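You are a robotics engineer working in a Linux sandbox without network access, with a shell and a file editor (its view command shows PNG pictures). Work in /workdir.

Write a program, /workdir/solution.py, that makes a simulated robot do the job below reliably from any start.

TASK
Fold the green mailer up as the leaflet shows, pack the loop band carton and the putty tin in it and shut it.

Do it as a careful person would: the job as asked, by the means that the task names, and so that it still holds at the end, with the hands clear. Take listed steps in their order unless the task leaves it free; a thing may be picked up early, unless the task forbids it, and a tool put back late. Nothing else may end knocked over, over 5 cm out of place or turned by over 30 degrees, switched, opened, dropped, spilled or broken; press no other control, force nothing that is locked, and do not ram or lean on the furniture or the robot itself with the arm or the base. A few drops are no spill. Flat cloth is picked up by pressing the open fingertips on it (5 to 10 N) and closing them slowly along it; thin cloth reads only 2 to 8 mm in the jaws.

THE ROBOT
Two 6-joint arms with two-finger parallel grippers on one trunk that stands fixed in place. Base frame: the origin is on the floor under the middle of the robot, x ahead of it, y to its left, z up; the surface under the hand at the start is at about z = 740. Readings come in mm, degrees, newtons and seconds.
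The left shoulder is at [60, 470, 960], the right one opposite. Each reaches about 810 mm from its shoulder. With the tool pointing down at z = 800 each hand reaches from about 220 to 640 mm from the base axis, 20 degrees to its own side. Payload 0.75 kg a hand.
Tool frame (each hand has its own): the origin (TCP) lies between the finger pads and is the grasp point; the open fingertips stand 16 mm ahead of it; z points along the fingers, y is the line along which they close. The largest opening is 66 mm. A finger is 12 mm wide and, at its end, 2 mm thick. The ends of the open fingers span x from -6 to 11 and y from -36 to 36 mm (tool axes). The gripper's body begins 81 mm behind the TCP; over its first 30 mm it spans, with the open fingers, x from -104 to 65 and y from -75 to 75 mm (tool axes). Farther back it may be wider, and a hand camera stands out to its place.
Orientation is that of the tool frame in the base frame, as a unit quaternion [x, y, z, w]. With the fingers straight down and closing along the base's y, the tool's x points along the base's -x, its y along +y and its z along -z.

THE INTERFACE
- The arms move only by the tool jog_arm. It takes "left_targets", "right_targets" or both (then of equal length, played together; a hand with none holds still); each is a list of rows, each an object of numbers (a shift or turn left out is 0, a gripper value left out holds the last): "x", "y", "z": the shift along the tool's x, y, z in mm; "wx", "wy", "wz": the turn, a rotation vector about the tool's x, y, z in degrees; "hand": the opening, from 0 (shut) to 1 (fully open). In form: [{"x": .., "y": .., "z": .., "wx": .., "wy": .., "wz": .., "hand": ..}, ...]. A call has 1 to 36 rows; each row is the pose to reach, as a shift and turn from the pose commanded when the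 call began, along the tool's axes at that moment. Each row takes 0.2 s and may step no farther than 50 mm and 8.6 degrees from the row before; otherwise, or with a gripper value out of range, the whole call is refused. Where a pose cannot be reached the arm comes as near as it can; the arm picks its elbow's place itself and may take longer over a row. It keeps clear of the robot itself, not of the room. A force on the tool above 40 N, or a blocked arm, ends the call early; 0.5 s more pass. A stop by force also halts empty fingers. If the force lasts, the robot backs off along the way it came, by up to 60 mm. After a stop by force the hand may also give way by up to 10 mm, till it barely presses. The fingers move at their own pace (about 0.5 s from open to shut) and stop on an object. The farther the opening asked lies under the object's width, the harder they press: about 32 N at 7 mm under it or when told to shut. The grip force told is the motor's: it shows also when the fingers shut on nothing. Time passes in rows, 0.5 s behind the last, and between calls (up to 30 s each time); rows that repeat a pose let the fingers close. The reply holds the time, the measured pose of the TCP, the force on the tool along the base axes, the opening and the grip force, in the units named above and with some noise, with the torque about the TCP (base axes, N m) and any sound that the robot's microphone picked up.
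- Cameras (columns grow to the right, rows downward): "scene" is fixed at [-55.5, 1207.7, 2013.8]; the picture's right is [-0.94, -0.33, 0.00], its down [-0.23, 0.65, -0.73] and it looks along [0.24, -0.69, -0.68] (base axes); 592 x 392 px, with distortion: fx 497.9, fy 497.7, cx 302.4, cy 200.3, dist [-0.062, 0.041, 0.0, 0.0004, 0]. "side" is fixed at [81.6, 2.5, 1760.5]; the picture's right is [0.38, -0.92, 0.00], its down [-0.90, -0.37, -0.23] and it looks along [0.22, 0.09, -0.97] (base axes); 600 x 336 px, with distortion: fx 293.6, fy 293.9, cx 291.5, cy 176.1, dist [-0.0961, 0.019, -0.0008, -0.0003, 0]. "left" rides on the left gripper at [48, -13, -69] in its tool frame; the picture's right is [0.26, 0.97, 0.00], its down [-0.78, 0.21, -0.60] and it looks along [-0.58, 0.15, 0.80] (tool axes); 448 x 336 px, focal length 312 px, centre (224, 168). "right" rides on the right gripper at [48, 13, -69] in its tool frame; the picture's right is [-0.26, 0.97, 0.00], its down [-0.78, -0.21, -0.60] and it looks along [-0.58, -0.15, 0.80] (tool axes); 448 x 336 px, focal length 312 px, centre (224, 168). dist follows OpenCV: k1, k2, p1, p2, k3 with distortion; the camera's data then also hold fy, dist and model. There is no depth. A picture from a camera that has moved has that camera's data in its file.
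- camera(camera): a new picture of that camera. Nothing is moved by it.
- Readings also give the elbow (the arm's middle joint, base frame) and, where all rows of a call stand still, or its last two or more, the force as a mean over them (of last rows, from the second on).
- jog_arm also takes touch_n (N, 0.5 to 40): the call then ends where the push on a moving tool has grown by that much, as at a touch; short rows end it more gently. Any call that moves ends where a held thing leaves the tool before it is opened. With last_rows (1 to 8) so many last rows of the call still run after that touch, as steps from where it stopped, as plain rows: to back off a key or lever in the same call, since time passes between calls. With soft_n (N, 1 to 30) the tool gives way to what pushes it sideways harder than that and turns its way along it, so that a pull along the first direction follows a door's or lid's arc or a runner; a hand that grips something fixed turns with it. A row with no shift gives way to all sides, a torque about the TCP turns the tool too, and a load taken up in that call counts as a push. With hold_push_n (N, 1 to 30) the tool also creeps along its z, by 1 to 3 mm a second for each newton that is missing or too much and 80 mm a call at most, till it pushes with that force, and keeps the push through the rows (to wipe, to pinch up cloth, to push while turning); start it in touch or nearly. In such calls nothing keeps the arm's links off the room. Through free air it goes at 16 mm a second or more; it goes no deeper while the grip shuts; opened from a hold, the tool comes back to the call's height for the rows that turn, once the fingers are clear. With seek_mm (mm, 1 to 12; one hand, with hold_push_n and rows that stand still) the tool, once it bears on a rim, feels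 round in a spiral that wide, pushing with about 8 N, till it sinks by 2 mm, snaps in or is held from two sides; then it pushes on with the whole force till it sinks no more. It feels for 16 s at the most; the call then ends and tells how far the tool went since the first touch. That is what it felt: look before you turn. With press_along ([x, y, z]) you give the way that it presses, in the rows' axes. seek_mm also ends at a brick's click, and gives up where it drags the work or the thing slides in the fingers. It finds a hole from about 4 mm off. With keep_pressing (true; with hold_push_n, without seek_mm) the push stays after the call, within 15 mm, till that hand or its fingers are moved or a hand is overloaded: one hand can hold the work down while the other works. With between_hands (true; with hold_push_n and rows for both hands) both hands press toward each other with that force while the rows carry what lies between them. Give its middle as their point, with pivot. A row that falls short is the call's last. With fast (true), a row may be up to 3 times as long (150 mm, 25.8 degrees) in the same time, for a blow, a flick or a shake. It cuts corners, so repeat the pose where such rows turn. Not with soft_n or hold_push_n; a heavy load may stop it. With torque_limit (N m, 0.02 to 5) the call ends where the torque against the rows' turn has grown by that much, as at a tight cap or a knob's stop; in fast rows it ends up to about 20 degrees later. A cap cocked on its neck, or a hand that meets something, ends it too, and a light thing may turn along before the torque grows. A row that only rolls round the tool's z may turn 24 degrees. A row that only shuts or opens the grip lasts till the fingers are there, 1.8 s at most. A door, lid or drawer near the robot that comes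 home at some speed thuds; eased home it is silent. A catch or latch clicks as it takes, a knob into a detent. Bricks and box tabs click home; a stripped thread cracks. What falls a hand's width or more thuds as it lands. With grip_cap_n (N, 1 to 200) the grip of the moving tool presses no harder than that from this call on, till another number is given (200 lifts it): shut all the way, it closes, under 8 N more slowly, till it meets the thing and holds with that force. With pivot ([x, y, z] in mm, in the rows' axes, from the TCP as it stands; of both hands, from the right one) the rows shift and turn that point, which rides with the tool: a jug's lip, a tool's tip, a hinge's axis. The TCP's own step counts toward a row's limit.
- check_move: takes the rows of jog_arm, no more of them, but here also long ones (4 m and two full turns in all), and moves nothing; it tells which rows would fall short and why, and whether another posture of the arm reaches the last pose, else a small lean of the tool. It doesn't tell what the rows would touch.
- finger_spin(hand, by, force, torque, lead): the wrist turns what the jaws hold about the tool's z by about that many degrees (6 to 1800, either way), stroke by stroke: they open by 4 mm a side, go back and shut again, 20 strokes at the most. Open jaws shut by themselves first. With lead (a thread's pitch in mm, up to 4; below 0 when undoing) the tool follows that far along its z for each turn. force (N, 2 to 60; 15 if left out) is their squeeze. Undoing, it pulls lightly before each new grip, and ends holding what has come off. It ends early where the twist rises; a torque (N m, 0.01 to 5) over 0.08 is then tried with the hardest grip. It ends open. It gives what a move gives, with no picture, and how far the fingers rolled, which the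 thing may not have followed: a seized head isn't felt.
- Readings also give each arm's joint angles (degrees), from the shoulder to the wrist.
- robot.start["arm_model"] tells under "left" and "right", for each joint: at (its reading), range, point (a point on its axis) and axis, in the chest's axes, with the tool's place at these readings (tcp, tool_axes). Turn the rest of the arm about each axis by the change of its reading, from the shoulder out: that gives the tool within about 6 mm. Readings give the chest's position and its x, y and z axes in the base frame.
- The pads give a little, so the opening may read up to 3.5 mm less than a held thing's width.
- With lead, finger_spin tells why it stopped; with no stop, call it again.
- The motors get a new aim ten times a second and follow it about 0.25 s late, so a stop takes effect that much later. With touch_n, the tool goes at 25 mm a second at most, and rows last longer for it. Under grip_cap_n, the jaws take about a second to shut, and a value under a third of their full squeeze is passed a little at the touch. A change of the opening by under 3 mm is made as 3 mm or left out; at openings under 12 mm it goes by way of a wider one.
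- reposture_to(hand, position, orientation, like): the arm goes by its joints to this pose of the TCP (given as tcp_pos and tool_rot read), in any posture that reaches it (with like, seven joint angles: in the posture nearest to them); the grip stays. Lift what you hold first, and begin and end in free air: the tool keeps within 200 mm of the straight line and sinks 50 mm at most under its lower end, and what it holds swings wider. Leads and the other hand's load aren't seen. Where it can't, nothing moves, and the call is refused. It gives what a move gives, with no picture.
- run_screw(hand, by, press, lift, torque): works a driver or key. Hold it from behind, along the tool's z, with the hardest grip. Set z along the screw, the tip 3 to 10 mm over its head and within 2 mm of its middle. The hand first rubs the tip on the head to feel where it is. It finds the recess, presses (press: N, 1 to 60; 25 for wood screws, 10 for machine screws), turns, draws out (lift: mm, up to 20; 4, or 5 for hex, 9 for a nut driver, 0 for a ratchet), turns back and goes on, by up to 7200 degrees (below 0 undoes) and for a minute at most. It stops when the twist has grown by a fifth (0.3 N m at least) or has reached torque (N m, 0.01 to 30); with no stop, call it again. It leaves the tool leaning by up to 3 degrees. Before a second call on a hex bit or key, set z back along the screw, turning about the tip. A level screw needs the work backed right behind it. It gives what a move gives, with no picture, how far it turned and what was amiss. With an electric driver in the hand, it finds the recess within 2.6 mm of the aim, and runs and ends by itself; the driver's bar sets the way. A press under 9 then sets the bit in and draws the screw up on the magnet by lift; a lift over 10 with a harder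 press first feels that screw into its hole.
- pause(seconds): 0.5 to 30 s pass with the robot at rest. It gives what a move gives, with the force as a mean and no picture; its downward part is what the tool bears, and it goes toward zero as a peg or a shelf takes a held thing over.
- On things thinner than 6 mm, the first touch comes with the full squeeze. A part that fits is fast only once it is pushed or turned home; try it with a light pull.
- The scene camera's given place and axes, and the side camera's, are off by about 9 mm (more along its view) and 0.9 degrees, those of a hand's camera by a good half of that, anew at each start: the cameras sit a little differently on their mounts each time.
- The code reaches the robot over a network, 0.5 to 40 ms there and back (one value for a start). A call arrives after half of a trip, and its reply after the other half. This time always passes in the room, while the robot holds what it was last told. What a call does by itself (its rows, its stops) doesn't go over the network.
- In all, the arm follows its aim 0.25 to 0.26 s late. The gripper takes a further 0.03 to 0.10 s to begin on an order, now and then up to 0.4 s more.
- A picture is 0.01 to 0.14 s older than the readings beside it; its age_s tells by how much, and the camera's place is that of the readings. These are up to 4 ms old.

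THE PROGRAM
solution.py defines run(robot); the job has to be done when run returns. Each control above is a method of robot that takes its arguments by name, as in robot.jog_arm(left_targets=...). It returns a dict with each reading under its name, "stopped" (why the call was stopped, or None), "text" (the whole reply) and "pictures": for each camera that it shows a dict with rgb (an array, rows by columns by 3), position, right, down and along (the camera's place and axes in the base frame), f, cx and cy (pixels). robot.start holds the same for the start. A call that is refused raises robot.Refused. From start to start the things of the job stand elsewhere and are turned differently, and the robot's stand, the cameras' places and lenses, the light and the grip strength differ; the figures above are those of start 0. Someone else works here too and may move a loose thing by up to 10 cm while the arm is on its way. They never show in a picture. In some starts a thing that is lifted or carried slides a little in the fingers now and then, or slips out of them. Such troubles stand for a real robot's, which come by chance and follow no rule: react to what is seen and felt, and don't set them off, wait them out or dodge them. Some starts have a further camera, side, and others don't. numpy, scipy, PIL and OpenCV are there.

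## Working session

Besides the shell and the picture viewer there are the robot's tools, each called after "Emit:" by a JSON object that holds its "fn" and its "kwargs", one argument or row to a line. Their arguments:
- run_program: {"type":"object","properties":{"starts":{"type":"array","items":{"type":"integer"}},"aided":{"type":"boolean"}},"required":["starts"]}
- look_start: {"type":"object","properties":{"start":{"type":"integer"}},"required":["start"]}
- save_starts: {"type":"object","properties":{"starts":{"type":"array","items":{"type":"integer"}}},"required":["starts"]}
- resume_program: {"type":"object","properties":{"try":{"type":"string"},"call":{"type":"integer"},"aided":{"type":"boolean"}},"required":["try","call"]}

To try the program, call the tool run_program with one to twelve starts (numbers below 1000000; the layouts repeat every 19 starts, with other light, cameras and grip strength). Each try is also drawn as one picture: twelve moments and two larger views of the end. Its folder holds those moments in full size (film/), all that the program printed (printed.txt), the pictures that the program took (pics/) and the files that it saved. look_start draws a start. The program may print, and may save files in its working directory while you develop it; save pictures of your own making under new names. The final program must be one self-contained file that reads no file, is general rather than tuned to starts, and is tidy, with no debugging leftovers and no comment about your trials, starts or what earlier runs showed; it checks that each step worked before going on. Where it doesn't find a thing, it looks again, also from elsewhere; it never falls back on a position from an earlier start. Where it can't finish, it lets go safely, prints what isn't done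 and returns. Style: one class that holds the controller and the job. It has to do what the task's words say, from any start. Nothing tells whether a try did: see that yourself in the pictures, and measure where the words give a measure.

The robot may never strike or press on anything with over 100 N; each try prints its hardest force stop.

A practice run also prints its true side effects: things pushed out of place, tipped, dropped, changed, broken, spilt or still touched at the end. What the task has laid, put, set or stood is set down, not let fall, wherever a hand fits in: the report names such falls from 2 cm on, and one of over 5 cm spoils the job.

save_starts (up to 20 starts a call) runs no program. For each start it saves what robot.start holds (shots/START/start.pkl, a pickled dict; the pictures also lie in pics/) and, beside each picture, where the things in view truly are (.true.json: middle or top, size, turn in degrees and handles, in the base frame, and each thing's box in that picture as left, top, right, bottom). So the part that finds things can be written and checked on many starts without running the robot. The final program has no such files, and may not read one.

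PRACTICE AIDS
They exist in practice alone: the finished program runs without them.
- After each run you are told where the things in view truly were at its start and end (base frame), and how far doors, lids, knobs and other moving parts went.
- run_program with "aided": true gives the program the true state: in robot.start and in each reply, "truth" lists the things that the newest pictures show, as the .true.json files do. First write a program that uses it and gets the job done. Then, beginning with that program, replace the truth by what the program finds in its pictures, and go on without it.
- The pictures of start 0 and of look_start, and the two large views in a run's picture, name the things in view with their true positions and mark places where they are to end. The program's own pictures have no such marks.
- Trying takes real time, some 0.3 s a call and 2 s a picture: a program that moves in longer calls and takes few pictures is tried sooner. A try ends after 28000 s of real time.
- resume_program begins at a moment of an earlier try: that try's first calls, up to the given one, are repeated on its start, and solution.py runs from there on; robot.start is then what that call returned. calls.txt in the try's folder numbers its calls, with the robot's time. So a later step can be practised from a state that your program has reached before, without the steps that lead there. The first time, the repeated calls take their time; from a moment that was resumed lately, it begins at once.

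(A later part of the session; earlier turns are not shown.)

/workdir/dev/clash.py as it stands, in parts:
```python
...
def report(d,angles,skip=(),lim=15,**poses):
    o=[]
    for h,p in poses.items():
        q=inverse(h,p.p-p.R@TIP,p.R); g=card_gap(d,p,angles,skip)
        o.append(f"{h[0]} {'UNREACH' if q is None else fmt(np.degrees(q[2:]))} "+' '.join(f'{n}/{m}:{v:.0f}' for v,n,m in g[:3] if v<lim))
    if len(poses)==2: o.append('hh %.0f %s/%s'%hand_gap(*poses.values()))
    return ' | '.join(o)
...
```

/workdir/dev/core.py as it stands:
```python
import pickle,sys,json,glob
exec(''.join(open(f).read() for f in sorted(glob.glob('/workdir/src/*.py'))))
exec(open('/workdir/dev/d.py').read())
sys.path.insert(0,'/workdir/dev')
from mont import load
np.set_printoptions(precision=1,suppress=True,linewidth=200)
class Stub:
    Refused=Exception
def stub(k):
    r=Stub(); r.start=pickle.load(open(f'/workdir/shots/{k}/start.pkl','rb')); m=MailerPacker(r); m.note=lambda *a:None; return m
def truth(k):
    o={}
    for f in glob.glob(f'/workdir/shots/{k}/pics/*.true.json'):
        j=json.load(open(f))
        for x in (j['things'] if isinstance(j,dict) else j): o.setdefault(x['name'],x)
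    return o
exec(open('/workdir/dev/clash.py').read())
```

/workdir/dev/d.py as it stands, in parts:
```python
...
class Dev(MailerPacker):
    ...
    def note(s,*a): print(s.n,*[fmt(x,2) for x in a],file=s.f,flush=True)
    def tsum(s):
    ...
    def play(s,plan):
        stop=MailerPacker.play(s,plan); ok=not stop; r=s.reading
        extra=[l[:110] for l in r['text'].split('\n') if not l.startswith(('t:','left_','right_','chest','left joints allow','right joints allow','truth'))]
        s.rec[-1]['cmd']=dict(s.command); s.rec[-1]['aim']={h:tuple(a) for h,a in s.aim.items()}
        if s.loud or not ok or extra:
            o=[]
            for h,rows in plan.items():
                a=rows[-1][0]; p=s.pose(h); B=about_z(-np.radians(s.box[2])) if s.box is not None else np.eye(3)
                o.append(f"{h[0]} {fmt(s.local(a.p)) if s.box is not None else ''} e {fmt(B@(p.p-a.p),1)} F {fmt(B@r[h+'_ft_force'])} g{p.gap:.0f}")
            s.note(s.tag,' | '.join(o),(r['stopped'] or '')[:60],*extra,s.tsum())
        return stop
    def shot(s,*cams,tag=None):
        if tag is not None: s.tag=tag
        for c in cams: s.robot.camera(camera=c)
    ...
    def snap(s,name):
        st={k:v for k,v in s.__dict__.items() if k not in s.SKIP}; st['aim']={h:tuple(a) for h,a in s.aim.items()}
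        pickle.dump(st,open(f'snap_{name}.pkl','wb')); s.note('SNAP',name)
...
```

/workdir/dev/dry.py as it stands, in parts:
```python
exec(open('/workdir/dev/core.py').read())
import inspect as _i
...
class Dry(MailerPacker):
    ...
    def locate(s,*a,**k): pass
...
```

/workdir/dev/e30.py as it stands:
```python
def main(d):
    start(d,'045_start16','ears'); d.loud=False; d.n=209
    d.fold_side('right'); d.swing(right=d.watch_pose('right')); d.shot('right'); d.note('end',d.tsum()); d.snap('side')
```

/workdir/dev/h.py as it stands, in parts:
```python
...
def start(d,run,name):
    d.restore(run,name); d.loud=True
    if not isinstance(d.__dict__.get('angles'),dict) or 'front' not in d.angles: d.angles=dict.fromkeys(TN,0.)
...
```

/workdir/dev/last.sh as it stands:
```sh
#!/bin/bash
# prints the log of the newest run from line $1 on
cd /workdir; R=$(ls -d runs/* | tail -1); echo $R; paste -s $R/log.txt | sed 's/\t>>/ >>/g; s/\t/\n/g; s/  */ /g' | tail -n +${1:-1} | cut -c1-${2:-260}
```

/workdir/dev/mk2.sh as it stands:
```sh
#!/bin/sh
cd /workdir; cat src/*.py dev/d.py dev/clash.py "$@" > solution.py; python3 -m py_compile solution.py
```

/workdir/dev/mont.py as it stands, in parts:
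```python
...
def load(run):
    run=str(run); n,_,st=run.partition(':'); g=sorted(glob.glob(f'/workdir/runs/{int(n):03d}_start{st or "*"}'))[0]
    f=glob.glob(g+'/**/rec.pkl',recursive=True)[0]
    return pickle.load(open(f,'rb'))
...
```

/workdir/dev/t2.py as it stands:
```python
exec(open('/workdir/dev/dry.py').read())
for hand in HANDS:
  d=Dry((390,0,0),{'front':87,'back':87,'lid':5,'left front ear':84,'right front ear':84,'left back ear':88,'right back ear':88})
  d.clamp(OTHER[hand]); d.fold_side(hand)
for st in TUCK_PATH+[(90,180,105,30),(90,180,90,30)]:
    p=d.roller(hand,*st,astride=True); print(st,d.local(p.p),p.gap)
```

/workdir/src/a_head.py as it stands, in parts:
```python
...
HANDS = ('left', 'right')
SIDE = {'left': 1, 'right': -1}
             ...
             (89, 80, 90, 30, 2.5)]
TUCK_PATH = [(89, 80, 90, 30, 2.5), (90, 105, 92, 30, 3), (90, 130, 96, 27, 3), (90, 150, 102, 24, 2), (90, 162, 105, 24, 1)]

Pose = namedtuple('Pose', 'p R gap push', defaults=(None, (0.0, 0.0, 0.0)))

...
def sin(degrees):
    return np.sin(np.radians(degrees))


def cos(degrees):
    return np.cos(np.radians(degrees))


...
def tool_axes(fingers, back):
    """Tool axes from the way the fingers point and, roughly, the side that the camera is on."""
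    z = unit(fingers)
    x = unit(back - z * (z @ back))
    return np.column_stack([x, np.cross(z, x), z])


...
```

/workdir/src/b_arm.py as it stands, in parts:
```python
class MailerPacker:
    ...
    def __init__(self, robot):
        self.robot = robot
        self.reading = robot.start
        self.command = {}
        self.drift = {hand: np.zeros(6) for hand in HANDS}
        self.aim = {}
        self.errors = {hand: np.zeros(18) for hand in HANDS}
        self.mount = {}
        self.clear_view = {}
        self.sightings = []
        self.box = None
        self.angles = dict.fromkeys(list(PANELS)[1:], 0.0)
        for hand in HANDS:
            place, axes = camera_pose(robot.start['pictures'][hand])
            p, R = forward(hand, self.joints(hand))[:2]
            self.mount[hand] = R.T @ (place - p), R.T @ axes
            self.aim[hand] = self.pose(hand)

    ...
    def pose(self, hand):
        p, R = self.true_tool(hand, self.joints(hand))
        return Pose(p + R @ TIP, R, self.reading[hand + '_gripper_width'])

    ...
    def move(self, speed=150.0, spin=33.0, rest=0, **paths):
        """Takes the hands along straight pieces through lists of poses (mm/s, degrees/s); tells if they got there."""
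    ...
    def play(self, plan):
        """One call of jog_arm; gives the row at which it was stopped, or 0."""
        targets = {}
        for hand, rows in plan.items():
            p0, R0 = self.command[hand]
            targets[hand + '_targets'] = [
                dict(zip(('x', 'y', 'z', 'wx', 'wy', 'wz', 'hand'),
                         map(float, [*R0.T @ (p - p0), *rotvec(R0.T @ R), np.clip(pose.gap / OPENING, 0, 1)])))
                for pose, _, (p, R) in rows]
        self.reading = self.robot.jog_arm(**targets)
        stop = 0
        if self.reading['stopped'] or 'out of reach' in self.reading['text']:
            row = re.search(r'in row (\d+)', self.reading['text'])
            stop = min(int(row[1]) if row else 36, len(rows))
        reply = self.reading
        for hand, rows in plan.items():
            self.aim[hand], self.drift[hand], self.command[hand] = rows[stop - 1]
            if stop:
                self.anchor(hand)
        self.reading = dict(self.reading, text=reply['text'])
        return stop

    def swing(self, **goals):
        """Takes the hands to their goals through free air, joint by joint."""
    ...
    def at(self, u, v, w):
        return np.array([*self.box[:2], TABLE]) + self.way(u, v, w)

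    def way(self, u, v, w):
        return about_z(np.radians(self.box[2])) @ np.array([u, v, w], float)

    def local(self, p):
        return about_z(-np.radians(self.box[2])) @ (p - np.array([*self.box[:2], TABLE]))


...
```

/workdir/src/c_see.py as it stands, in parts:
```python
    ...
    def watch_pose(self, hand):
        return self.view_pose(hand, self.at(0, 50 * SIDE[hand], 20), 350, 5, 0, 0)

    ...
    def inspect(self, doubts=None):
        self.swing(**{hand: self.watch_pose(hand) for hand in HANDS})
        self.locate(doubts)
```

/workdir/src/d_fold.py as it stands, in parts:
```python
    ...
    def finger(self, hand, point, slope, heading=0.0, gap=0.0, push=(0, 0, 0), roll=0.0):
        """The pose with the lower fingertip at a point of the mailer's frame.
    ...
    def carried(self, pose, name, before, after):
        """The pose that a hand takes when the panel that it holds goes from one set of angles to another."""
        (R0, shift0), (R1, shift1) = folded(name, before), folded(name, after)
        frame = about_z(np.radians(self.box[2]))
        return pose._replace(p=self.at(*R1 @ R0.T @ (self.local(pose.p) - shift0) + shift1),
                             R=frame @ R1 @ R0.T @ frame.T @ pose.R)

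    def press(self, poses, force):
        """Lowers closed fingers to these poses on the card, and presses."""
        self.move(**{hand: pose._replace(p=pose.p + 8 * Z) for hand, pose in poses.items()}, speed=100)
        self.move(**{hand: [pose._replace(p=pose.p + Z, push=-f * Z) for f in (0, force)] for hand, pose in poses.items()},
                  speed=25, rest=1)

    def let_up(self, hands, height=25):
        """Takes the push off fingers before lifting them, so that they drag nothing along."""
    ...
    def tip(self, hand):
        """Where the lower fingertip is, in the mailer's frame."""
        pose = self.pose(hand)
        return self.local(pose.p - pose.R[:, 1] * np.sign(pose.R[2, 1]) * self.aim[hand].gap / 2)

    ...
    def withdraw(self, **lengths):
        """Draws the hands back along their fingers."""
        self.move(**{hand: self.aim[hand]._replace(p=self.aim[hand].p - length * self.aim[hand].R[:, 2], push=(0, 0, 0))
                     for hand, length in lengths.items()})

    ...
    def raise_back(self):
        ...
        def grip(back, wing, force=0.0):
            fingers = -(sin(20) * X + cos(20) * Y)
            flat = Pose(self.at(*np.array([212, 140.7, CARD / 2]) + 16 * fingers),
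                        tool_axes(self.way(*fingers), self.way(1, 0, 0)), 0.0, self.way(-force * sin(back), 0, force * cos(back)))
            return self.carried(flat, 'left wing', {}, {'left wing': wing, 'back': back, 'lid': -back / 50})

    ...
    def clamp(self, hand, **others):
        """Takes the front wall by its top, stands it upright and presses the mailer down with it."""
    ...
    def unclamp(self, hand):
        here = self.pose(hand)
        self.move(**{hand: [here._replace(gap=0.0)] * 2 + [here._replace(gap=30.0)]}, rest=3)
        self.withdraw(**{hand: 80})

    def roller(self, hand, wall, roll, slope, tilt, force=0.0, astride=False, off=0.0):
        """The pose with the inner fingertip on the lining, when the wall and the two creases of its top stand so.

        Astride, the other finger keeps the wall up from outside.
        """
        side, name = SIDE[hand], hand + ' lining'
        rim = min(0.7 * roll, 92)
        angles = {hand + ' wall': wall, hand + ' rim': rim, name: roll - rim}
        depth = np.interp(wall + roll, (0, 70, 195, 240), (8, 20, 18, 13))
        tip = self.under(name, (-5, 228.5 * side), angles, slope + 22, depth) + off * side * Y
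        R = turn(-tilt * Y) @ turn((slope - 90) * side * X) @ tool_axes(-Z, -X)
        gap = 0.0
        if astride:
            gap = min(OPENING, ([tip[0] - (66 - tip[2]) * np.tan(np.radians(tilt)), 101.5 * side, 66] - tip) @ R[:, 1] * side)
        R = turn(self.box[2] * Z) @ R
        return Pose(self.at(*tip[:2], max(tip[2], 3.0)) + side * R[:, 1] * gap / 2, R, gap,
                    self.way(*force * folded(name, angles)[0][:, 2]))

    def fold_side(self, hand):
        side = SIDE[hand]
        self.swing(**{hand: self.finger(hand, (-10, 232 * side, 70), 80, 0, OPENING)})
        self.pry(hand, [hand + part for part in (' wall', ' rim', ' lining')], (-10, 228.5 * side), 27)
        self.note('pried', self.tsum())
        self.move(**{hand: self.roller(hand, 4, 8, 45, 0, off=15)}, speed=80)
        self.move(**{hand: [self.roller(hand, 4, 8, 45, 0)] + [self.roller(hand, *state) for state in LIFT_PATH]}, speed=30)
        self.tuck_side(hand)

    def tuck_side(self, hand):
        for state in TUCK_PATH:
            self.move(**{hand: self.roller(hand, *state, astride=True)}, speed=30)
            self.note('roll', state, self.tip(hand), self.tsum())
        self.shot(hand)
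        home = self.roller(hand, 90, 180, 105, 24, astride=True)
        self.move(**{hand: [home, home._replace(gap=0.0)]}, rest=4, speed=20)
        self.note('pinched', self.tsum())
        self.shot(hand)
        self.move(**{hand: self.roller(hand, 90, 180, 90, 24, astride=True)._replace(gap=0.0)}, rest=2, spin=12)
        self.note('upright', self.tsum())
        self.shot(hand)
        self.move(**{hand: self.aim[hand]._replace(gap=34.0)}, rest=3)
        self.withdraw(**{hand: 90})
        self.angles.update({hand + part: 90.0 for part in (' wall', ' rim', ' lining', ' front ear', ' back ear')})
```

```bash
cd /workdir && python3 - <<'E'
s=open('src/a_head.py').read()
a=s.index("TUCK_PATH = "); b=s.index("Pose = namedtuple")
s=s[:a]+'''TUCK_PATH = [(89, 80, 90, 30, 2.5, 15), (90, 105, 90, 30, 3, 11), (90, 130, 96, 28, 3, 2), (90, 150, 102, 28, 2, 2),
             (90, 162, 105, 28, 1, 2)]

'''+s[b:]
open('src/a_head.py','w').write(s)
s=open('src/d_fold.py').read()
s=s.replace("force=0.0, astride=False, off=0.0","force=0.0, astride=0.0, off=0.0").replace("101.5 * side, 66]","(99.8 + astride) * side, 66]")
s=s.replace("Astride, the other finger keeps the wall up from outside.","With astride, the other finger stands outside the wall, that far from its top.")
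s=s.replace("self.roller(hand, *state, astride=True)","self.roller(hand, *state)").replace("105, 24, astride=True","105, 28, astride=1").replace("90, 24, astride=True","90, 28, astride=1")
s=s.replace("(-5, 228.5 * side), angles, slope + 22","(0, 228.5 * side), angles, slope + 22")
s=s.replace("self.note('roll', state, self.tip(hand), self.tsum())","self.note('roll', state, self.local(self.pose(hand).p) - self.local(self.aim[hand].p), self.pose(hand).gap, self.tsum())")
open('src/d_fold.py','w').write(s)
E
sed -i 's/,astride=True//' dev/t2.py; python3 dev/t2.py | head -4;  sed -i "s/'truth'))\]/'truth','stops so'))]/" dev/d.py; sh dev/mk2.sh dev/h.py dev/e30.py
```

```text
fold_side:1026 l housing/flap 5 (0.9)
fold_side:1027 tuck_side:1031 l cam/front 1 (0.5)
fold_side:1027 tuck_side:1035 l cam/front 0 (0.0)
fold_side:1027 tuck_side:1038 l cam/front 0 (0.0); l cam/left front ear 6 (0.7)
```

Emit:
{"fn": "resume_program", "kwargs": {
  "try": "045_start16",
  "call": 209,
  "aided": true
}}

```text
start 16: the program ran to its end; ended at 516 s after 29 calls; force stops 0; side effects: pack box front is still touched; picture: runs/047_start16/film.png
truly, at the start (base frame, mm): green mailer middle [311.0, -11.0, 741.0], turned -88.0 degrees; loop band carton middle [234.0, 358.0, 749.0], turned -5.0 degrees; green mailer inside top [315.0, -11.0, 743.0], turned -88.0 degrees; putty tin middle [430.0, -255.0, 749.0], turned 87.0 degrees; green mailer right outer wall middle [314.0, -141.0, 741.0], turned to 0.0 degrees (shut 90.0, open 0.0); green mailer right back ear middle [406.0, -131.0, 741.0], turned to 0.0 degrees (shut 90.0, open 0.0); green mailer right wall top middle [315.0, -176.0, 741.0], turned to 0.0 degrees (shut 90.0, open 0.0); green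 mailer back wall middle [404.0, -8.0, 741.0], turned to -0.0 degrees (shut 90.0, open 0.0); green mailer right inner wall middle [316.0, -210.0, 741.0], turned to 0.0 degrees (shut 90.0, open 0.0); green mailer right front ear middle [222.0, -136.0, 741.0], turned to -0.0 degrees (shut 90.0, open 0.0); green mailer front wall middle [218.0, -13.0, 741.0], turned to 0.0 degrees (shut 90.0, open 0.0); green mailer left outer wall middle [307.0, 119.0, 741.0], turned to 0.0 degrees (shut 90.0, open 0.0); green mailer left wall top middle [306.0, 154.0, 741.0], turned to 0.0 degrees (shut 90.0, open 0.0); green mailer left back ear middle [399.0, 114.0, 741.0], turned to 0.0 degrees (shut 90.0, open 0.0); green mailer left inner wall middle [305.0, 188.0, 741.0], turned to 0.0 degrees (shut 90.0, open 0.0); green mailer right lid wing middle [499.0, -116.0, 741.0], turned to 0.0 degrees (shut 90.0, open 0.0)
truly, at the end (base frame, mm): green mailer middle [384.0, -1.0, 741.0], turned -91.0 degrees; loop band carton middle [234.0, 358.0, 749.0], turned -5.0 degrees; green mailer inside top [388.0, -1.0, 743.0], turned -91.0 degrees; putty tin middle [432.0, -265.0, 749.0], turned 86.0 degrees; green mailer left front ear middle [349.0, 97.0, 773.0], turned to 83.7 degrees (shut 90.0, open 0.0); green mailer front wall middle [320.0, 0.0, 773.0], turned to 86.4 degrees (shut 90.0, open 0.0); green mailer left back ear middle [421.0, 94.0, 773.0], turned to 88.7 degrees (shut 90.0, open 0.0); green mailer left outer wall middle [386.0, 129.0, 742.0], turned to 0.1 degrees (shut 90.0, open 0.0); green mailer left wall top middle [386.0, 163.0, 742.0], turned to -0.0 degrees (shut 90.0, open 0.0); green mailer back wall middle [447.0, -2.0, 773.0], turned to 87.0 degrees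 (shut 90.0, open 0.0); green mailer left lid wing middle [450.0, 108.0, 865.0], turned to -5.5 degrees (shut 90.0, open 0.0); green mailer lid middle [446.0, -2.0, 864.0], turned to 5.3 degrees (shut 90.0, open 0.0); green mailer left inner wall middle [387.0, 198.0, 742.0], turned to -0.0 degrees (shut 90.0, open 0.0); green mailer right front ear middle [346.0, -98.0, 773.0], turned to 84.7 degrees (shut 90.0, open 0.0); green mailer right inner wall middle [382.0, -108.0, 806.0], turned to 63.5 degrees (shut 90.0, open 0.0); green mailer right back ear middle [417.0, -98.0, 773.0], turned to 88.4 degrees (shut 90.0, open 0.0)
truly, parts that move: green mailer right outer wall turns from 90 (shut) to 0 (open) degrees: 0 at the start, 0 to 90.4 on the way, 51.2 at the end; green mailer right back ear turns from 90 (shut) to 0 (open) degrees: 0 at the start, 0 to 90.1 on the way, 88.4 at the end; green mailer right wall top turns from 90 (shut) to 0 (open) degrees: 0 at the start, 0 to 95.4 on the way, 49.6 at the end; green mailer back wall turns from 90 (shut) to 0 (open) degrees: -0 at the start, -0 to 87.2 on the way, 87 at the end; green mailer right inner wall turns from 90 (shut) to 0 (open) degrees: 0 at the start, -0.1 to 113 on the way, 63.5 at the end; green mailer right front ear turns from 90 (shut) to 0 (open) degrees: -0 at the start, -0 to 90.1 on the way, 84.7 at the end; green mailer front wall turns from 90 (shut) to 0 (open) degrees: 0 at the start, 0 to 86.7 on the way, 86.4 at the end; green mailer left outer wall turns from 90 (shut) to 0 (open) degrees: 0 at the start, 0 to 0.2 on the way, 0.1 at the end
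```

```bash
cd /workdir && bash dev/last.sh 4 200 | sed 's/L[BF]E:[0-9.]* //g; s/LLW:[-0-9.]* //'
```

```text
runs/047_start16
225 roll 89,80,90,30,2.50,15 0.30,1.50,1.32 62.40 @386,1,741 y1 t0 BW:87.1 FW:86.7 L:5.3 RBE:88.9 RFE:88.8 RIW:9.6 ROW:83.8 RWT:76.3
226 roll 90,105,90,30,3,11 1.04,-0.82,-0.14 59.20 @386,1,741 y1 t0 BW:87.1 FW:86.7 L:5.3 RBE:89 RFE:88.8 RIW:32 ROW:82 RWT:81.8
227 roll 90,130,96,28,3,2 1.02,-1.64,-0.63 48.90 @386,1,741 y1 t0 BW:87.1 FW:86.7 L:5.3 RBE:89.2 RFE:89.2 RIW:62.7 ROW:86.7 RWT:76.3
228 roll 90,150,102,28,2,2 0.49,-1.23,-0.12 46.20 @386,1,741 y1 t0 BW:87.1 FW:86.7 RBE:89.4 RFE:89.4 RIW:63.7 ROW:88.7 RWT:90.8
228 CLASH right 1.31 cam front
229 roll 90,162,105,28,1,2 0.42,2.30,1.12 39.70 @385,0,741 y0 t0 BW:87.1 FW:86.7 RBE:89.5 RFE:89.5 RIW:66.4 ROW:89.1 RWT:95.4
230 CLASH right 0.33 cam front
231 pinched @385,0,741 y0 t0 BW:87.1 FW:86.5 RBE:90 RFE:90 RIW:110.8 ROW:90.4 RWT:69.2
232 CLASH right 0.09 cam front
233 upright @387,2,741 y1 t0 BW:87.1 FW:86.4 RBE:89.7 RFE:89.7 RIW:113 ROW:90.1 RWT:66.9
238 end @384,-1,741 y-1 t0 BW:87 FW:86.4 L:5.3 RBE:88.4 RFE:84.7 RIW:63.5
238 SNAP side
```

```bash
cd /workdir && cat > dev/e31.py <<'E'
def main(d):
    start(d,'047_start16','side'); d.loud=False; d.n=231; hand='right'
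    st=pickle.load(open('/workdir/runs/045_start16/snap_ears.pkl','rb')); d.box=st['box']; d.angles=st['angles']
    rec=[r for r in pickle.load(open('/workdir/runs/047_start16/rec.pkl','rb')) if r['n']==231][0]
    d.command=dict(rec['cmd']); d.aim={h:Pose(*a) for h,a in rec['aim'].items()}
    for sl in (108,111,114,117):
        p=d.roller(hand,90,180,sl,28,astride=1)
        d.move(right=p._replace(gap=0.,p=p.p-(sl-105)*0.45*Z),rest=2,spin=12)
        d.note(sl,d.local(d.pose(hand).p)-d.local(d.aim[hand].p),d.pose(hand).gap,d.reading['right_finger_force'],d.reading['right_ft_force'],d.tsum())
    d.shot('right')
    d.move(right=d.aim[hand]._replace(gap=40.0), rest=3); d.note('open',d.tsum())
    d.withdraw(right=90); d.swing(right=d.watch_pose('right')); d.shot('right'); d.note('end',d.tsum()); d.snap('side')
E
sh dev/mk2.sh dev/h.py dev/e31.py
```

```text
(no output)
```

Emit:
{"fn": "resume_program", "kwargs": {
  "try": "047_start16",
  "call": 231,
  "aided": true
}}

```text
start 16: the program ran to its end; ended at 519 s after 9 calls; force stops 0; side effects: pack box front is still touched; picture: runs/048_start16/film.png
truly, at the start (base frame, mm): green mailer middle [311.0, -11.0, 741.0], turned -88.0 degrees; loop band carton middle [234.0, 358.0, 749.0], turned -5.0 degrees; green mailer inside top [315.0, -11.0, 743.0], turned -88.0 degrees; putty tin middle [430.0, -255.0, 749.0], turned 87.0 degrees; green mailer right outer wall middle [314.0, -141.0, 741.0], turned to 0.0 degrees (shut 90.0, open 0.0); green mailer right back ear middle [406.0, -131.0, 741.0], turned to 0.0 degrees (shut 90.0, open 0.0); green mailer right wall top middle [315.0, -176.0, 741.0], turned to 0.0 degrees (shut 90.0, open 0.0); green mailer back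 wall middle [404.0, -8.0, 741.0], turned to -0.0 degrees (shut 90.0, open 0.0); green mailer right inner wall middle [316.0, -210.0, 741.0], turned to 0.0 degrees (shut 90.0, open 0.0); green mailer right front ear middle [222.0, -136.0, 741.0], turned to -0.0 degrees (shut 90.0, open 0.0); green mailer front wall middle [218.0, -13.0, 741.0], turned to 0.0 degrees (shut 90.0, open 0.0); green mailer left outer wall middle [307.0, 119.0, 741.0], turned to 0.0 degrees (shut 90.0, open 0.0); green mailer left wall top middle [306.0, 154.0, 741.0], turned to 0.0 degrees (shut 90.0, open 0.0); green mailer left back ear middle [399.0, 114.0, 741.0], turned to 0.0 degrees (shut 90.0, open 0.0); green mailer left inner wall middle [305.0, 188.0, 741.0], turned to 0.0 degrees (shut 90.0, open 0.0); green mailer right lid wing middle [499.0, -116.0, 741.0], turned to 0.0 degrees (shut 90.0, open 0.0)
truly, at the end (base frame, mm): green mailer middle [385.0, 0.0, 742.0], turned -91.0 degrees; loop band carton middle [234.0, 358.0, 749.0], turned -5.0 degrees; green mailer inside top [389.0, 0.0, 743.0], turned -91.0 degrees; putty tin middle [432.0, -265.0, 749.0], turned 86.0 degrees; green mailer left front ear middle [351.0, 99.0, 773.0], turned to 83.7 degrees (shut 90.0, open 0.0); green mailer front wall middle [322.0, 2.0, 773.0], turned to 87.0 degrees (shut 90.0, open 0.0); green mailer left back ear middle [422.0, 95.0, 773.0], turned to 88.8 degrees (shut 90.0, open 0.0); green mailer left outer wall middle [388.0, 130.0, 742.0], turned to 0.2 degrees (shut 90.0, open 0.0); green mailer left wall top middle [388.0, 165.0, 742.0], turned to -0.0 degrees (shut 90.0, open 0.0); green mailer back wall middle [448.0, -1.0, 773.0], turned to 87.8 degrees (shut 90.0, open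 0.0); green mailer left lid wing middle [450.0, 110.0, 866.0], turned to -5.5 degrees (shut 90.0, open 0.0); green mailer lid middle [446.0, -1.0, 865.0], turned to 5.3 degrees (shut 90.0, open 0.0); green mailer left inner wall middle [389.0, 200.0, 742.0], turned to -0.0 degrees (shut 90.0, open 0.0); green mailer right front ear middle [348.0, -94.0, 773.0], turned to 89.5 degrees (shut 90.0, open 0.0); green mailer right inner wall middle [384.0, -91.0, 775.0], turned to 99.6 degrees (shut 90.0, open 0.0); green mailer right wall top middle [383.0, -95.0, 805.0], turned to 79.6 degrees (shut 90.0, open 0.0)
truly, parts that move: green mailer right outer wall turns from 90 (shut) to 0 (open) degrees: 0 at the start, 0 to 90.4 on the way, 89.6 at the end; green mailer right back ear turns from 90 (shut) to 0 (open) degrees: 0 at the start, 0 to 90.1 on the way, 89.5 at the end; green mailer right wall top turns from 90 (shut) to 0 (open) degrees: 0 at the start, 0 to 95.4 on the way, 79.6 at the end; green mailer back wall turns from 90 (shut) to 0 (open) degrees: -0 at the start, -0 to 87.8 on the way, 87.8 at the end; green mailer right inner wall turns from 90 (shut) to 0 (open) degrees: 0 at the start, -0.1 to 110.8 on the way, 99.6 at the end; green mailer right front ear turns from 90 (shut) to 0 (open) degrees: -0 at the start, -0 to 90.1 on the way, 89.5 at the end; green mailer front wall turns from 90 (shut) to 0 (open) degrees: 0 at the start, 0 to 87 on the way, 87 at the end; green mailer left outer wall turns from 90 (shut) to 0 (open) degrees: 0 at the start, 0 to 0.2 on the way, 0.2 at the end
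```

```bash
cd /workdir && bash dev/last.sh 1 250 | sed 's/L[BF]E:[0-9.]* //g; s/LLW:[-0-9.]* //'
```

```text
runs/048_start16
231 CLASH right 0.00 cam front
232 r -2,-103,19 e -0.9,6.4,7.4 F -7,-13,9 g17 heard: click, click @386,0,742 y0 t0 BW:87.1 FW:86.5 RBE:90 RFE:90 RIW:100.7 ROW:90.4 RWT:79.6
232 108 -0.90,6.40,7.36 17.20 33.10 -7.30,-12.60,8.80 @386,0,742 y0 t0 BW:87.1 FW:86.5 RBE:90 RFE:90 RIW:100.7 ROW:90.4 RWT:79.6
232 CLASH right 0.10 cam front
233 111 -0.73,6.18,7.09 20.20 33.20 -6.50,-14.20,10.20 @386,1,741 y-1 t0 BW:87.1 FW:86.6 RBE:90 RFE:90 RIW:100.6 ROW:90.4 RWT:79.8
233 CLASH right 0.00 cam front
234 114 -0.20,6.21,7.00 22.90 32.80 -7.90,-15.80,10.70 @386,1,741 y-1 t0 BW:87.1 FW:86.6 RBE:90 RFE:90 RIW:100.6 ROW:90.4 RWT:79.8
234 CLASH right 0.00 cam front
235 117 -0.00,5.63,6.70 26.00 32.80 -7.80,-16.80,10.40 @385,1,741 y-1 t0 BW:87.2 FW:86.7 RBE:90 RFE:90 RIW:100.4 ROW:90.4 RWT:79.9
236 CLASH right 0.00 cam front
237 open @385,1,742 y-1 t0 BW:87.6 FW:86.9 RBE:89.5 RFE:89.5 RIW:99.6 ROW:89.6 RWT:79.6
240 end @385,0,742 y-1 t0 BW:87.8 FW:87 L:5.3 RFE:89.5 RIW:99.6 RWT:79.6
240 SNAP side
```

```bash
cd /workdir && python3 - <<'E'
exec(open('/workdir/dev/core.py').read())
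r=[r for r in load(48) if r['n']==232][0]['reply']; print([k for k in r if not k.startswith(('left','right'))], r.get('heard'), r.get('sound'))
s=open('src/d_fold.py').read()
a=s.index("    def tuck_side(")
s=s[:a]+'''    def tuck_side(self, hand):
        """Turns the lining down, squeezes its foot over the slots and leans the pinch, which drives the tabs in."""
        def pinch(slope):
            pose = self.roller(hand, 90, 180, slope, 28, astride=1)
            return pose._replace(p=pose.p + (3 - 0.45 * (slope - 105)) * Z, gap=0.0)

        self.move(**{hand: [self.roller(hand, *state) for state in TUCK_PATH]}, speed=30)
        self.note('rolled', self.tsum())
        self.clicks = 0
        self.move(**{hand: [pinch(105)._replace(gap=26.0), pinch(105)]}, rest=4, speed=20)
        self.note('pinched', self.tsum())
        for slope in (111, 117):
            self.move(**{hand: pinch(slope)}, rest=2, spin=12)
            self.note('leaned', self.clicks, self.tsum())
            if self.clicks >= 2:
                break
        self.move(**{hand: self.aim[hand]._replace(gap=40.0)}, rest=3)
        self.move(**{hand: self.aim[hand]._replace(p=self.aim[hand].p + self.way(-35, 0, 80))})
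        self.angles.update({hand + part: 90.0 for part in (' wall', ' rim', ' lining', ' front ear', ' back ear')})
'''
open('src/d_fold.py','w').write(s)
s=open('src/b_arm.py').read()
s=s.replace("""        stop = 0
        if self.reading['stopped']""","""        self.clicks += self.reading['text'].count('click')
        stop = 0
        if self.reading['stopped']""")
open('src/b_arm.py','w').write(s)
s=open('src/a_head.py').read()
s=s.replace("        self.box = None\n","        self.box = None\n        self.clicks = 0\n")
open('src/a_head.py','w').write(s)
E
sed -i "s/    d.restore(run,name); d.loud=True/    d.clicks=0; d.restore(run,name); d.loud=False/" dev/h.py
cat > dev/e32.py <<'E'
def main(d):
    start(d,'048_start16','side'); d.angles.update({'right wall':89.6,'right rim':80,'right lining':100,'right front ear':89.5,'right back ear':89.5})
    d.locate(None,['right'])
    p=d.finger('right',(-5,-95,67),60,10)
    d.swing(right=p._replace(p=p.p+50*Z)); d.press({'right':p},10); d.note('10N',d.tip('right'),d.tsum())
    d.move(right=d.aim['right']._replace(push=-22*Z),rest=3); d.note('22N',d.tip('right'),d.tsum())
    d.let_up(['right'],50); d.note('off',d.tsum())
    d.unclamp('left'); d.inspect(); d.clamp('right'); d.swing(left=d.watch_pose('left')); d.locate(None,['left'])
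    d.fold_side('left'); d.unclamp('right'); d.inspect(); d.shot('scene','side'); d.snap('box')
E
sh dev/mk2.sh dev/h.py dev/e32.py
```

```text
['stopped', 'text', 't', 'chest position', 'chest axes', 'heard', 'truth', 'pictures'] click, click None
```

Emit:
{"fn": "resume_program", "kwargs": {
  "try": "048_start16",
  "call": 240,
  "aided": true
}}

```text
start 16: the program ran to its end; ended at 598 s after 45 calls; force stops 0; side effects: none; picture: runs/049_start16/film.png
truly, at the start (base frame, mm): green mailer middle [311.0, -11.0, 741.0], turned -88.0 degrees; loop band carton middle [234.0, 358.0, 749.0], turned -5.0 degrees; green mailer inside top [315.0, -11.0, 743.0], turned -88.0 degrees; putty tin middle [430.0, -255.0, 749.0], turned 87.0 degrees; green mailer right outer wall middle [314.0, -141.0, 741.0], turned to 0.0 degrees (shut 90.0, open 0.0); green mailer right back ear middle [406.0, -131.0, 741.0], turned to 0.0 degrees (shut 90.0, open 0.0); green mailer right wall top middle [315.0, -176.0, 741.0], turned to 0.0 degrees (shut 90.0, open 0.0); green mailer back wall middle [404.0, -8.0, 741.0], turned to -0.0 degrees (shut 90.0, open 0.0); green mailer right inner wall middle [316.0, -210.0, 741.0], turned to 0.0 degrees (shut 90.0, open 0.0); green mailer right front ear middle [222.0, -136.0, 741.0], turned to -0.0 degrees (shut 90.0, open 0.0); green mailer front wall middle [218.0, -13.0, 741.0], turned to 0.0 degrees (shut 90.0, open 0.0); green mailer left outer wall middle [307.0, 119.0, 741.0], turned to 0.0 degrees (shut 90.0, open 0.0); green mailer left wall top middle [306.0, 154.0, 741.0], turned to 0.0 degrees (shut 90.0, open 0.0); green mailer left back ear middle [399.0, 114.0, 741.0], turned to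 0.0 degrees (shut 90.0, open 0.0); green mailer left inner wall middle [305.0, 188.0, 741.0], turned to 0.0 degrees (shut 90.0, open 0.0); green mailer right lid wing middle [499.0, -116.0, 741.0], turned to 0.0 degrees (shut 90.0, open 0.0)
truly, at the end (base frame, mm): green mailer middle [388.0, 2.0, 741.0], turned -90.0 degrees; loop band carton middle [234.0, 358.0, 749.0], turned -5.0 degrees; green mailer inside top [392.0, 2.0, 743.0], turned -90.0 degrees; putty tin middle [432.0, -265.0, 749.0], turned 86.0 degrees; green mailer right wall top middle [388.0, -94.0, 805.0], turned to 86.7 degrees (shut 90.0, open 0.0); green mailer left wall top middle [389.0, 97.0, 805.0], turned to 76.0 degrees (shut 90.0, open 0.0); green mailer right front ear middle [353.0, -93.0, 773.0], turned to 89.5 degrees (shut 90.0, open 0.0); green mailer right lid wing middle [447.0, -109.0, 865.0], turned to 0.0 degrees (shut 90.0, open 0.0); green mailer left front ear middle [354.0, 97.0, 773.0], turned to 89.6 degrees (shut 90.0, open 0.0); green mailer left lid wing middle [450.0, 112.0, 865.0], turned to -5.5 degrees (shut 90.0, open 0.0); green mailer right outer wall middle [388.0, -97.0, 773.0], turned to 89.6 degrees (shut 90.0, open 0.0); green mailer right inner wall middle [388.0, -90.0, 774.0], turned to 92.6 degrees (shut 90.0, open 0.0); green mailer left outer wall middle [389.0, 100.0, 773.0], turned to 89.7 degrees (shut 90.0, open 0.0); green mailer left inner wall middle [389.0, 93.0, 775.0], turned to 103.2 degrees (shut 90.0, open 0.0); green mailer tuck flap middle [442.0, 1.0, 952.0], turned to 0.1 degrees (shut 90.0, open 0.0); green mailer front wall middle [326.0, 2.0, 773.0], turned to 88.1 degrees (shut 90.0, open 0.0)
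truly, parts that move: green mailer right outer wall turns from 90 (shut) to 0 (open) degrees: 0 at the start, 0 to 90.4 on the way, 89.6 at the end; green mailer right back ear turns from 90 (shut) to 0 (open) degrees: 0 at the start, 0 to 0 on the way, 0 at the end; green mailer right wall top turns from 90 (shut) to 0 (open) degrees: 0 at the start, 0 to 86.8 on the way, 86.7 at the end; green mailer back wall turns from 90 (shut) to 0 (open) degrees: -0 at the start, -0 to 88.6 on the way, 88.6 at the end; green mailer right inner wall turns from 90 (shut) to 0 (open) degrees: 0 at the start, 0 to 110.8 on the way, 92.6 at the end; green mailer right front ear turns from 90 (shut) to 0 (open) degrees: -0 at the start, -0 to 90 on the way, 89.5 at the end; green mailer front wall turns from 90 (shut) to 0 (open) degrees: 0 at the start, 0 to 88.1 on the way, 88.1 at the end; green mailer left outer wall turns from 90 (shut) to 0 (open) degrees: 0 at the start, 0 to 90.4 on the way, 89.7 at the end
```

```bash
cd /workdir && bash dev/last.sh 1 330 | sed 's/[LR][BF]E:[0-9.]* //g; s/LLW:[-0-9.]* //' | grep -v "cam front"
```

```text
runs/049_start16
241 LOC 391.39,6.91,-0.96 vs 385.00,0.00,-1.00 share 0.68 FW=86.1~0.5(87.0) BW=86.7~1.1(87.9) L=6.5~1.7(5.3) LFE=86.3~4.0(83.7) LBE=87.9~2.0(88.8) LLW=-4.3~1.6(-5.5) RFE=89.4~4.0(89.5) RBE=89.5~4.0(None) ROW=89.8~1.0(None) RWT=80.0~4.0(79.6) RIW=100.0~4.0(99.6)
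244 10N -4.19,-94.54,67.91 @385,0,741 y-1 t0 BW:88.1 FW:87 L:5.3 RIW:99.6 ROW:89.9 RWT:79.6
245 22N -4.03,-94.77,67.41 @385,0,741 y-1 t0 BW:88.2 FW:87 L:5.3 RIW:92.9 ROW:89.5 RWT:86.4
246 off @385,0,742 y-1 t0 FW:87.2 L:5.3 RIW:92.5 ROW:89.5 RWT:86.8
251 LOC 390.63,5.50,-0.56 vs 385.00,1.00,-1.00 share 0.85 FW=87.1~0.3(87.5) BW=87.6~0.8(88.2) L=6.2~1.2(5.3) LFE=86.8~1.1(83.7) LBE=90.7~0.8(88.8) LLW=-6.1~1.2(-5.5) RFE=89.4~4.0(89.5) RBE=89.5~4.0(None) ROW=89.0~0.5(89.6) RWT=80.0~4.0(86.8) RIW=100.0~4.0(92.5)
258 LOC 393.79,6.76,-0.39 vs 388.00,2.00,-1.00 share 0.79 FW=86.9~0.5(87.8) BW=88.5~1.1(88.4) L=5.8~1.9(5.3) LFE=86.7~1.2(83.7) LBE=91.2~1.0(88.7) LLW=-7.6~3.5(-5.5) RFE=89.4~4.0(89.5) RBE=89.5~4.0(None) ROW=88.7~0.7(89.6) RWT=80.1~4.0(86.8) RIW=100.0~4.0(92.5)
265 chink 4.00 @389,1,742 y-1 t1 BW:88.4 FW:87.8 RIW:92.6 ROW:89.6 RWT:86.8
268 pry 2.40 -0.80,-0.69,-0.19 @389,1,742 y-1 t0 BW:88.4 FW:87.8 LIW:8.9 LOW:46 LWT:9.7 RIW:92.6 ROW:89.6 RWT:86.8
269 pried @389,1,742 y-1 t0 BW:88.4 FW:87.9 LOW:18.4 RIW:92.6 ROW:89.6 RWT:86.8
273 rolled @389,1,742 y-1 t0 BW:88.5 FW:88 LIW:68.1 LOW:89.1 LWT:94.2 RIW:92.6 ROW:89.6 RWT:86.8
274 pinched @389,1,742 y-1 t0 BW:88.5 FW:87.7 LIW:111 LOW:90.4 LWT:69 RIW:92.6 ROW:89.6 RWT:86.7
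275 leaned 0 @388,1,742 y0 t0 BW:88.6 FW:87.7 LIW:105.6 LOW:90.4 LWT:74.6 RIW:92.6 ROW:89.6 RWT:86.7
276 leaned 0 @388,1,742 y0 t0 BW:88.6 FW:87.7 LIW:104.5 LOW:90.4 LWT:75.7 RIW:92.6 ROW:89.6 RWT:86.7
283 LOC 394.05,7.50,-0.44 vs 388.00,2.00,0.00 share 0.74 FW=87.4~0.3(88.1) BW=88.3~0.8(88.6) L=6.0~1.4(5.2) LFE=90.0~4.0(89.6) LBE=90.0~4.0(89.6) LOW=90.3~0.6(89.7) LWT=90.1~4.0(76.0) LIW=90.0~4.0(103.2) LLW=-5.6~1.5(-5.5) RFE=89.3~4.0(89.5) RBE=89.5~4.0(None) ROW=88.7~0.6(89.6) RWT=80.1~4.0(86.7) RIW=100.0~4.0(92.6)
285 SNAP box
```

```bash
cd /workdir
cat > dev/t2.py <<'E'
exec(open('/workdir/dev/dry.py').read())
A={'front':88,'back':88,'lid':3}
for h in HANDS: A.update({h+k:90 for k in (' wall',' rim',' lining',' front ear',' back ear')})
def grip(d,hand,lid,wing,lean,cam):
    side=SIDE[hand]; f=-np.array([cos(lean),side*sin(lean),0])
    flat=Pose(d.at(208,side*117,1.5),tool_axes(d.way(*f),d.way(0,side*cam,0)),0.)
    return d.carried(flat,hand+' wing',{},{**d.angles,'lid':lid,hand+' wing':wing})
for x in (390,):
 d=Dry((x,0,0),A)
 for cam in (1,-1):
  for leans in ((18,35),(20,20)):
    print('cam',cam,leans)
    for lid,wing in ((0,0),(0,45),(0,94),(30,94),(57,94)):
        an={**A,'lid':lid,'left wing':wing,'right wing':wing}
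        print('  ',lid,wing,report(d,an,skip=('left wing','right wing','table'),lim=10,**{h:grip(d,h,lid,wing,l,cam) for h,l in zip(HANDS,leans)}))
E
python3 dev/t2.py
```

```text
cam 1 (18, 35)
   0 0 l 75,17,65,-60  | r 87,39,54,-80  | hh 142 housing/housing
   0 45 l 85,2,52,-3  | r 103,5,25,-6  | hh 111 housing/housing
   0 94 l 74,-15,65,60  | r 86,-36,54,80  | hh 14 rail/rail
   30 94 l 101,-60,50,110  | r 104,-81,60,132  | hh 14 rail/rail
   57 94 l 107,-92,68,149  | r 103,-100,85,157 motor/stand:-43 | hh 14 rail/rail
cam 1 (20, 20)
   0 0 l 77,20,63,-62  | r 77,20,63,-62  | hh 107 housing/housing
   0 45 l 88,3,49,-3  | r 88,3,49,-3  | hh 82 housing/housing
   0 94 l 76,-17,64,62  | r 76,-17,64,62  | hh 12 rail/rail
   30 94 l 101,-63,51,113  | r 101,-63,51,113  | hh 12 rail/rail
   57 94 l 106,-93,70,151 motor/stand:7 | r 106,-93,70,151 motor/stand:7 | hh 12 rail/rail
cam -1 (18, 35)
   0 0 l 77,18,64,119 cam/flap:7 | r 89,40,53,98  | hh 188 cam/cam
   0 45 l 88,2,51,177 cam/flap:5 | r 105,6,24,174  | hh 140 cam/cam
   0 94 l 76,-15,64,-119 cam/flap:2 | r 88,-37,54,-99  | hh 13 rail/rail
   30 94 l 101,-61,50,-69 cam/flap:2 | r 105,-82,60,-47  | hh 13 rail/rail
   57 94 l 106,-92,69,-30 housing/stand:-3 cam/flap:2 motor/stand:6 | r 102,-100,85,-22 motor/stand:-51 housing/table:-21 finger/right rim:7 | hh 13 rail/rail
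cam -1 (20, 20)
   0 0 l 78,20,62,117 cam/flap:9 | r 78,20,62,117 cam/flap:9 | hh 166 cam/cam
   0 45 l 90,3,48,177 cam/flap:8 | r 90,3,48,177 cam/flap:8 | hh 123 cam/cam
   0 94 l 77,-17,63,-117 cam/flap:5 | r 77,-17,63,-117 cam/flap:5 | hh 11 rail/rail
   30 94 l 102,-64,51,-66 cam/flap:5 | r 102,-64,51,-66 cam/flap:5 | hh 11 rail/rail
   57 94 l 106,-93,71,-29 housing/stand:-1 motor/stand:-1 cam/flap:5 | r 106,-93,71,-29 housing/stand:-1 motor/stand:-1 cam/flap:5 | hh 11 rail/rail
```

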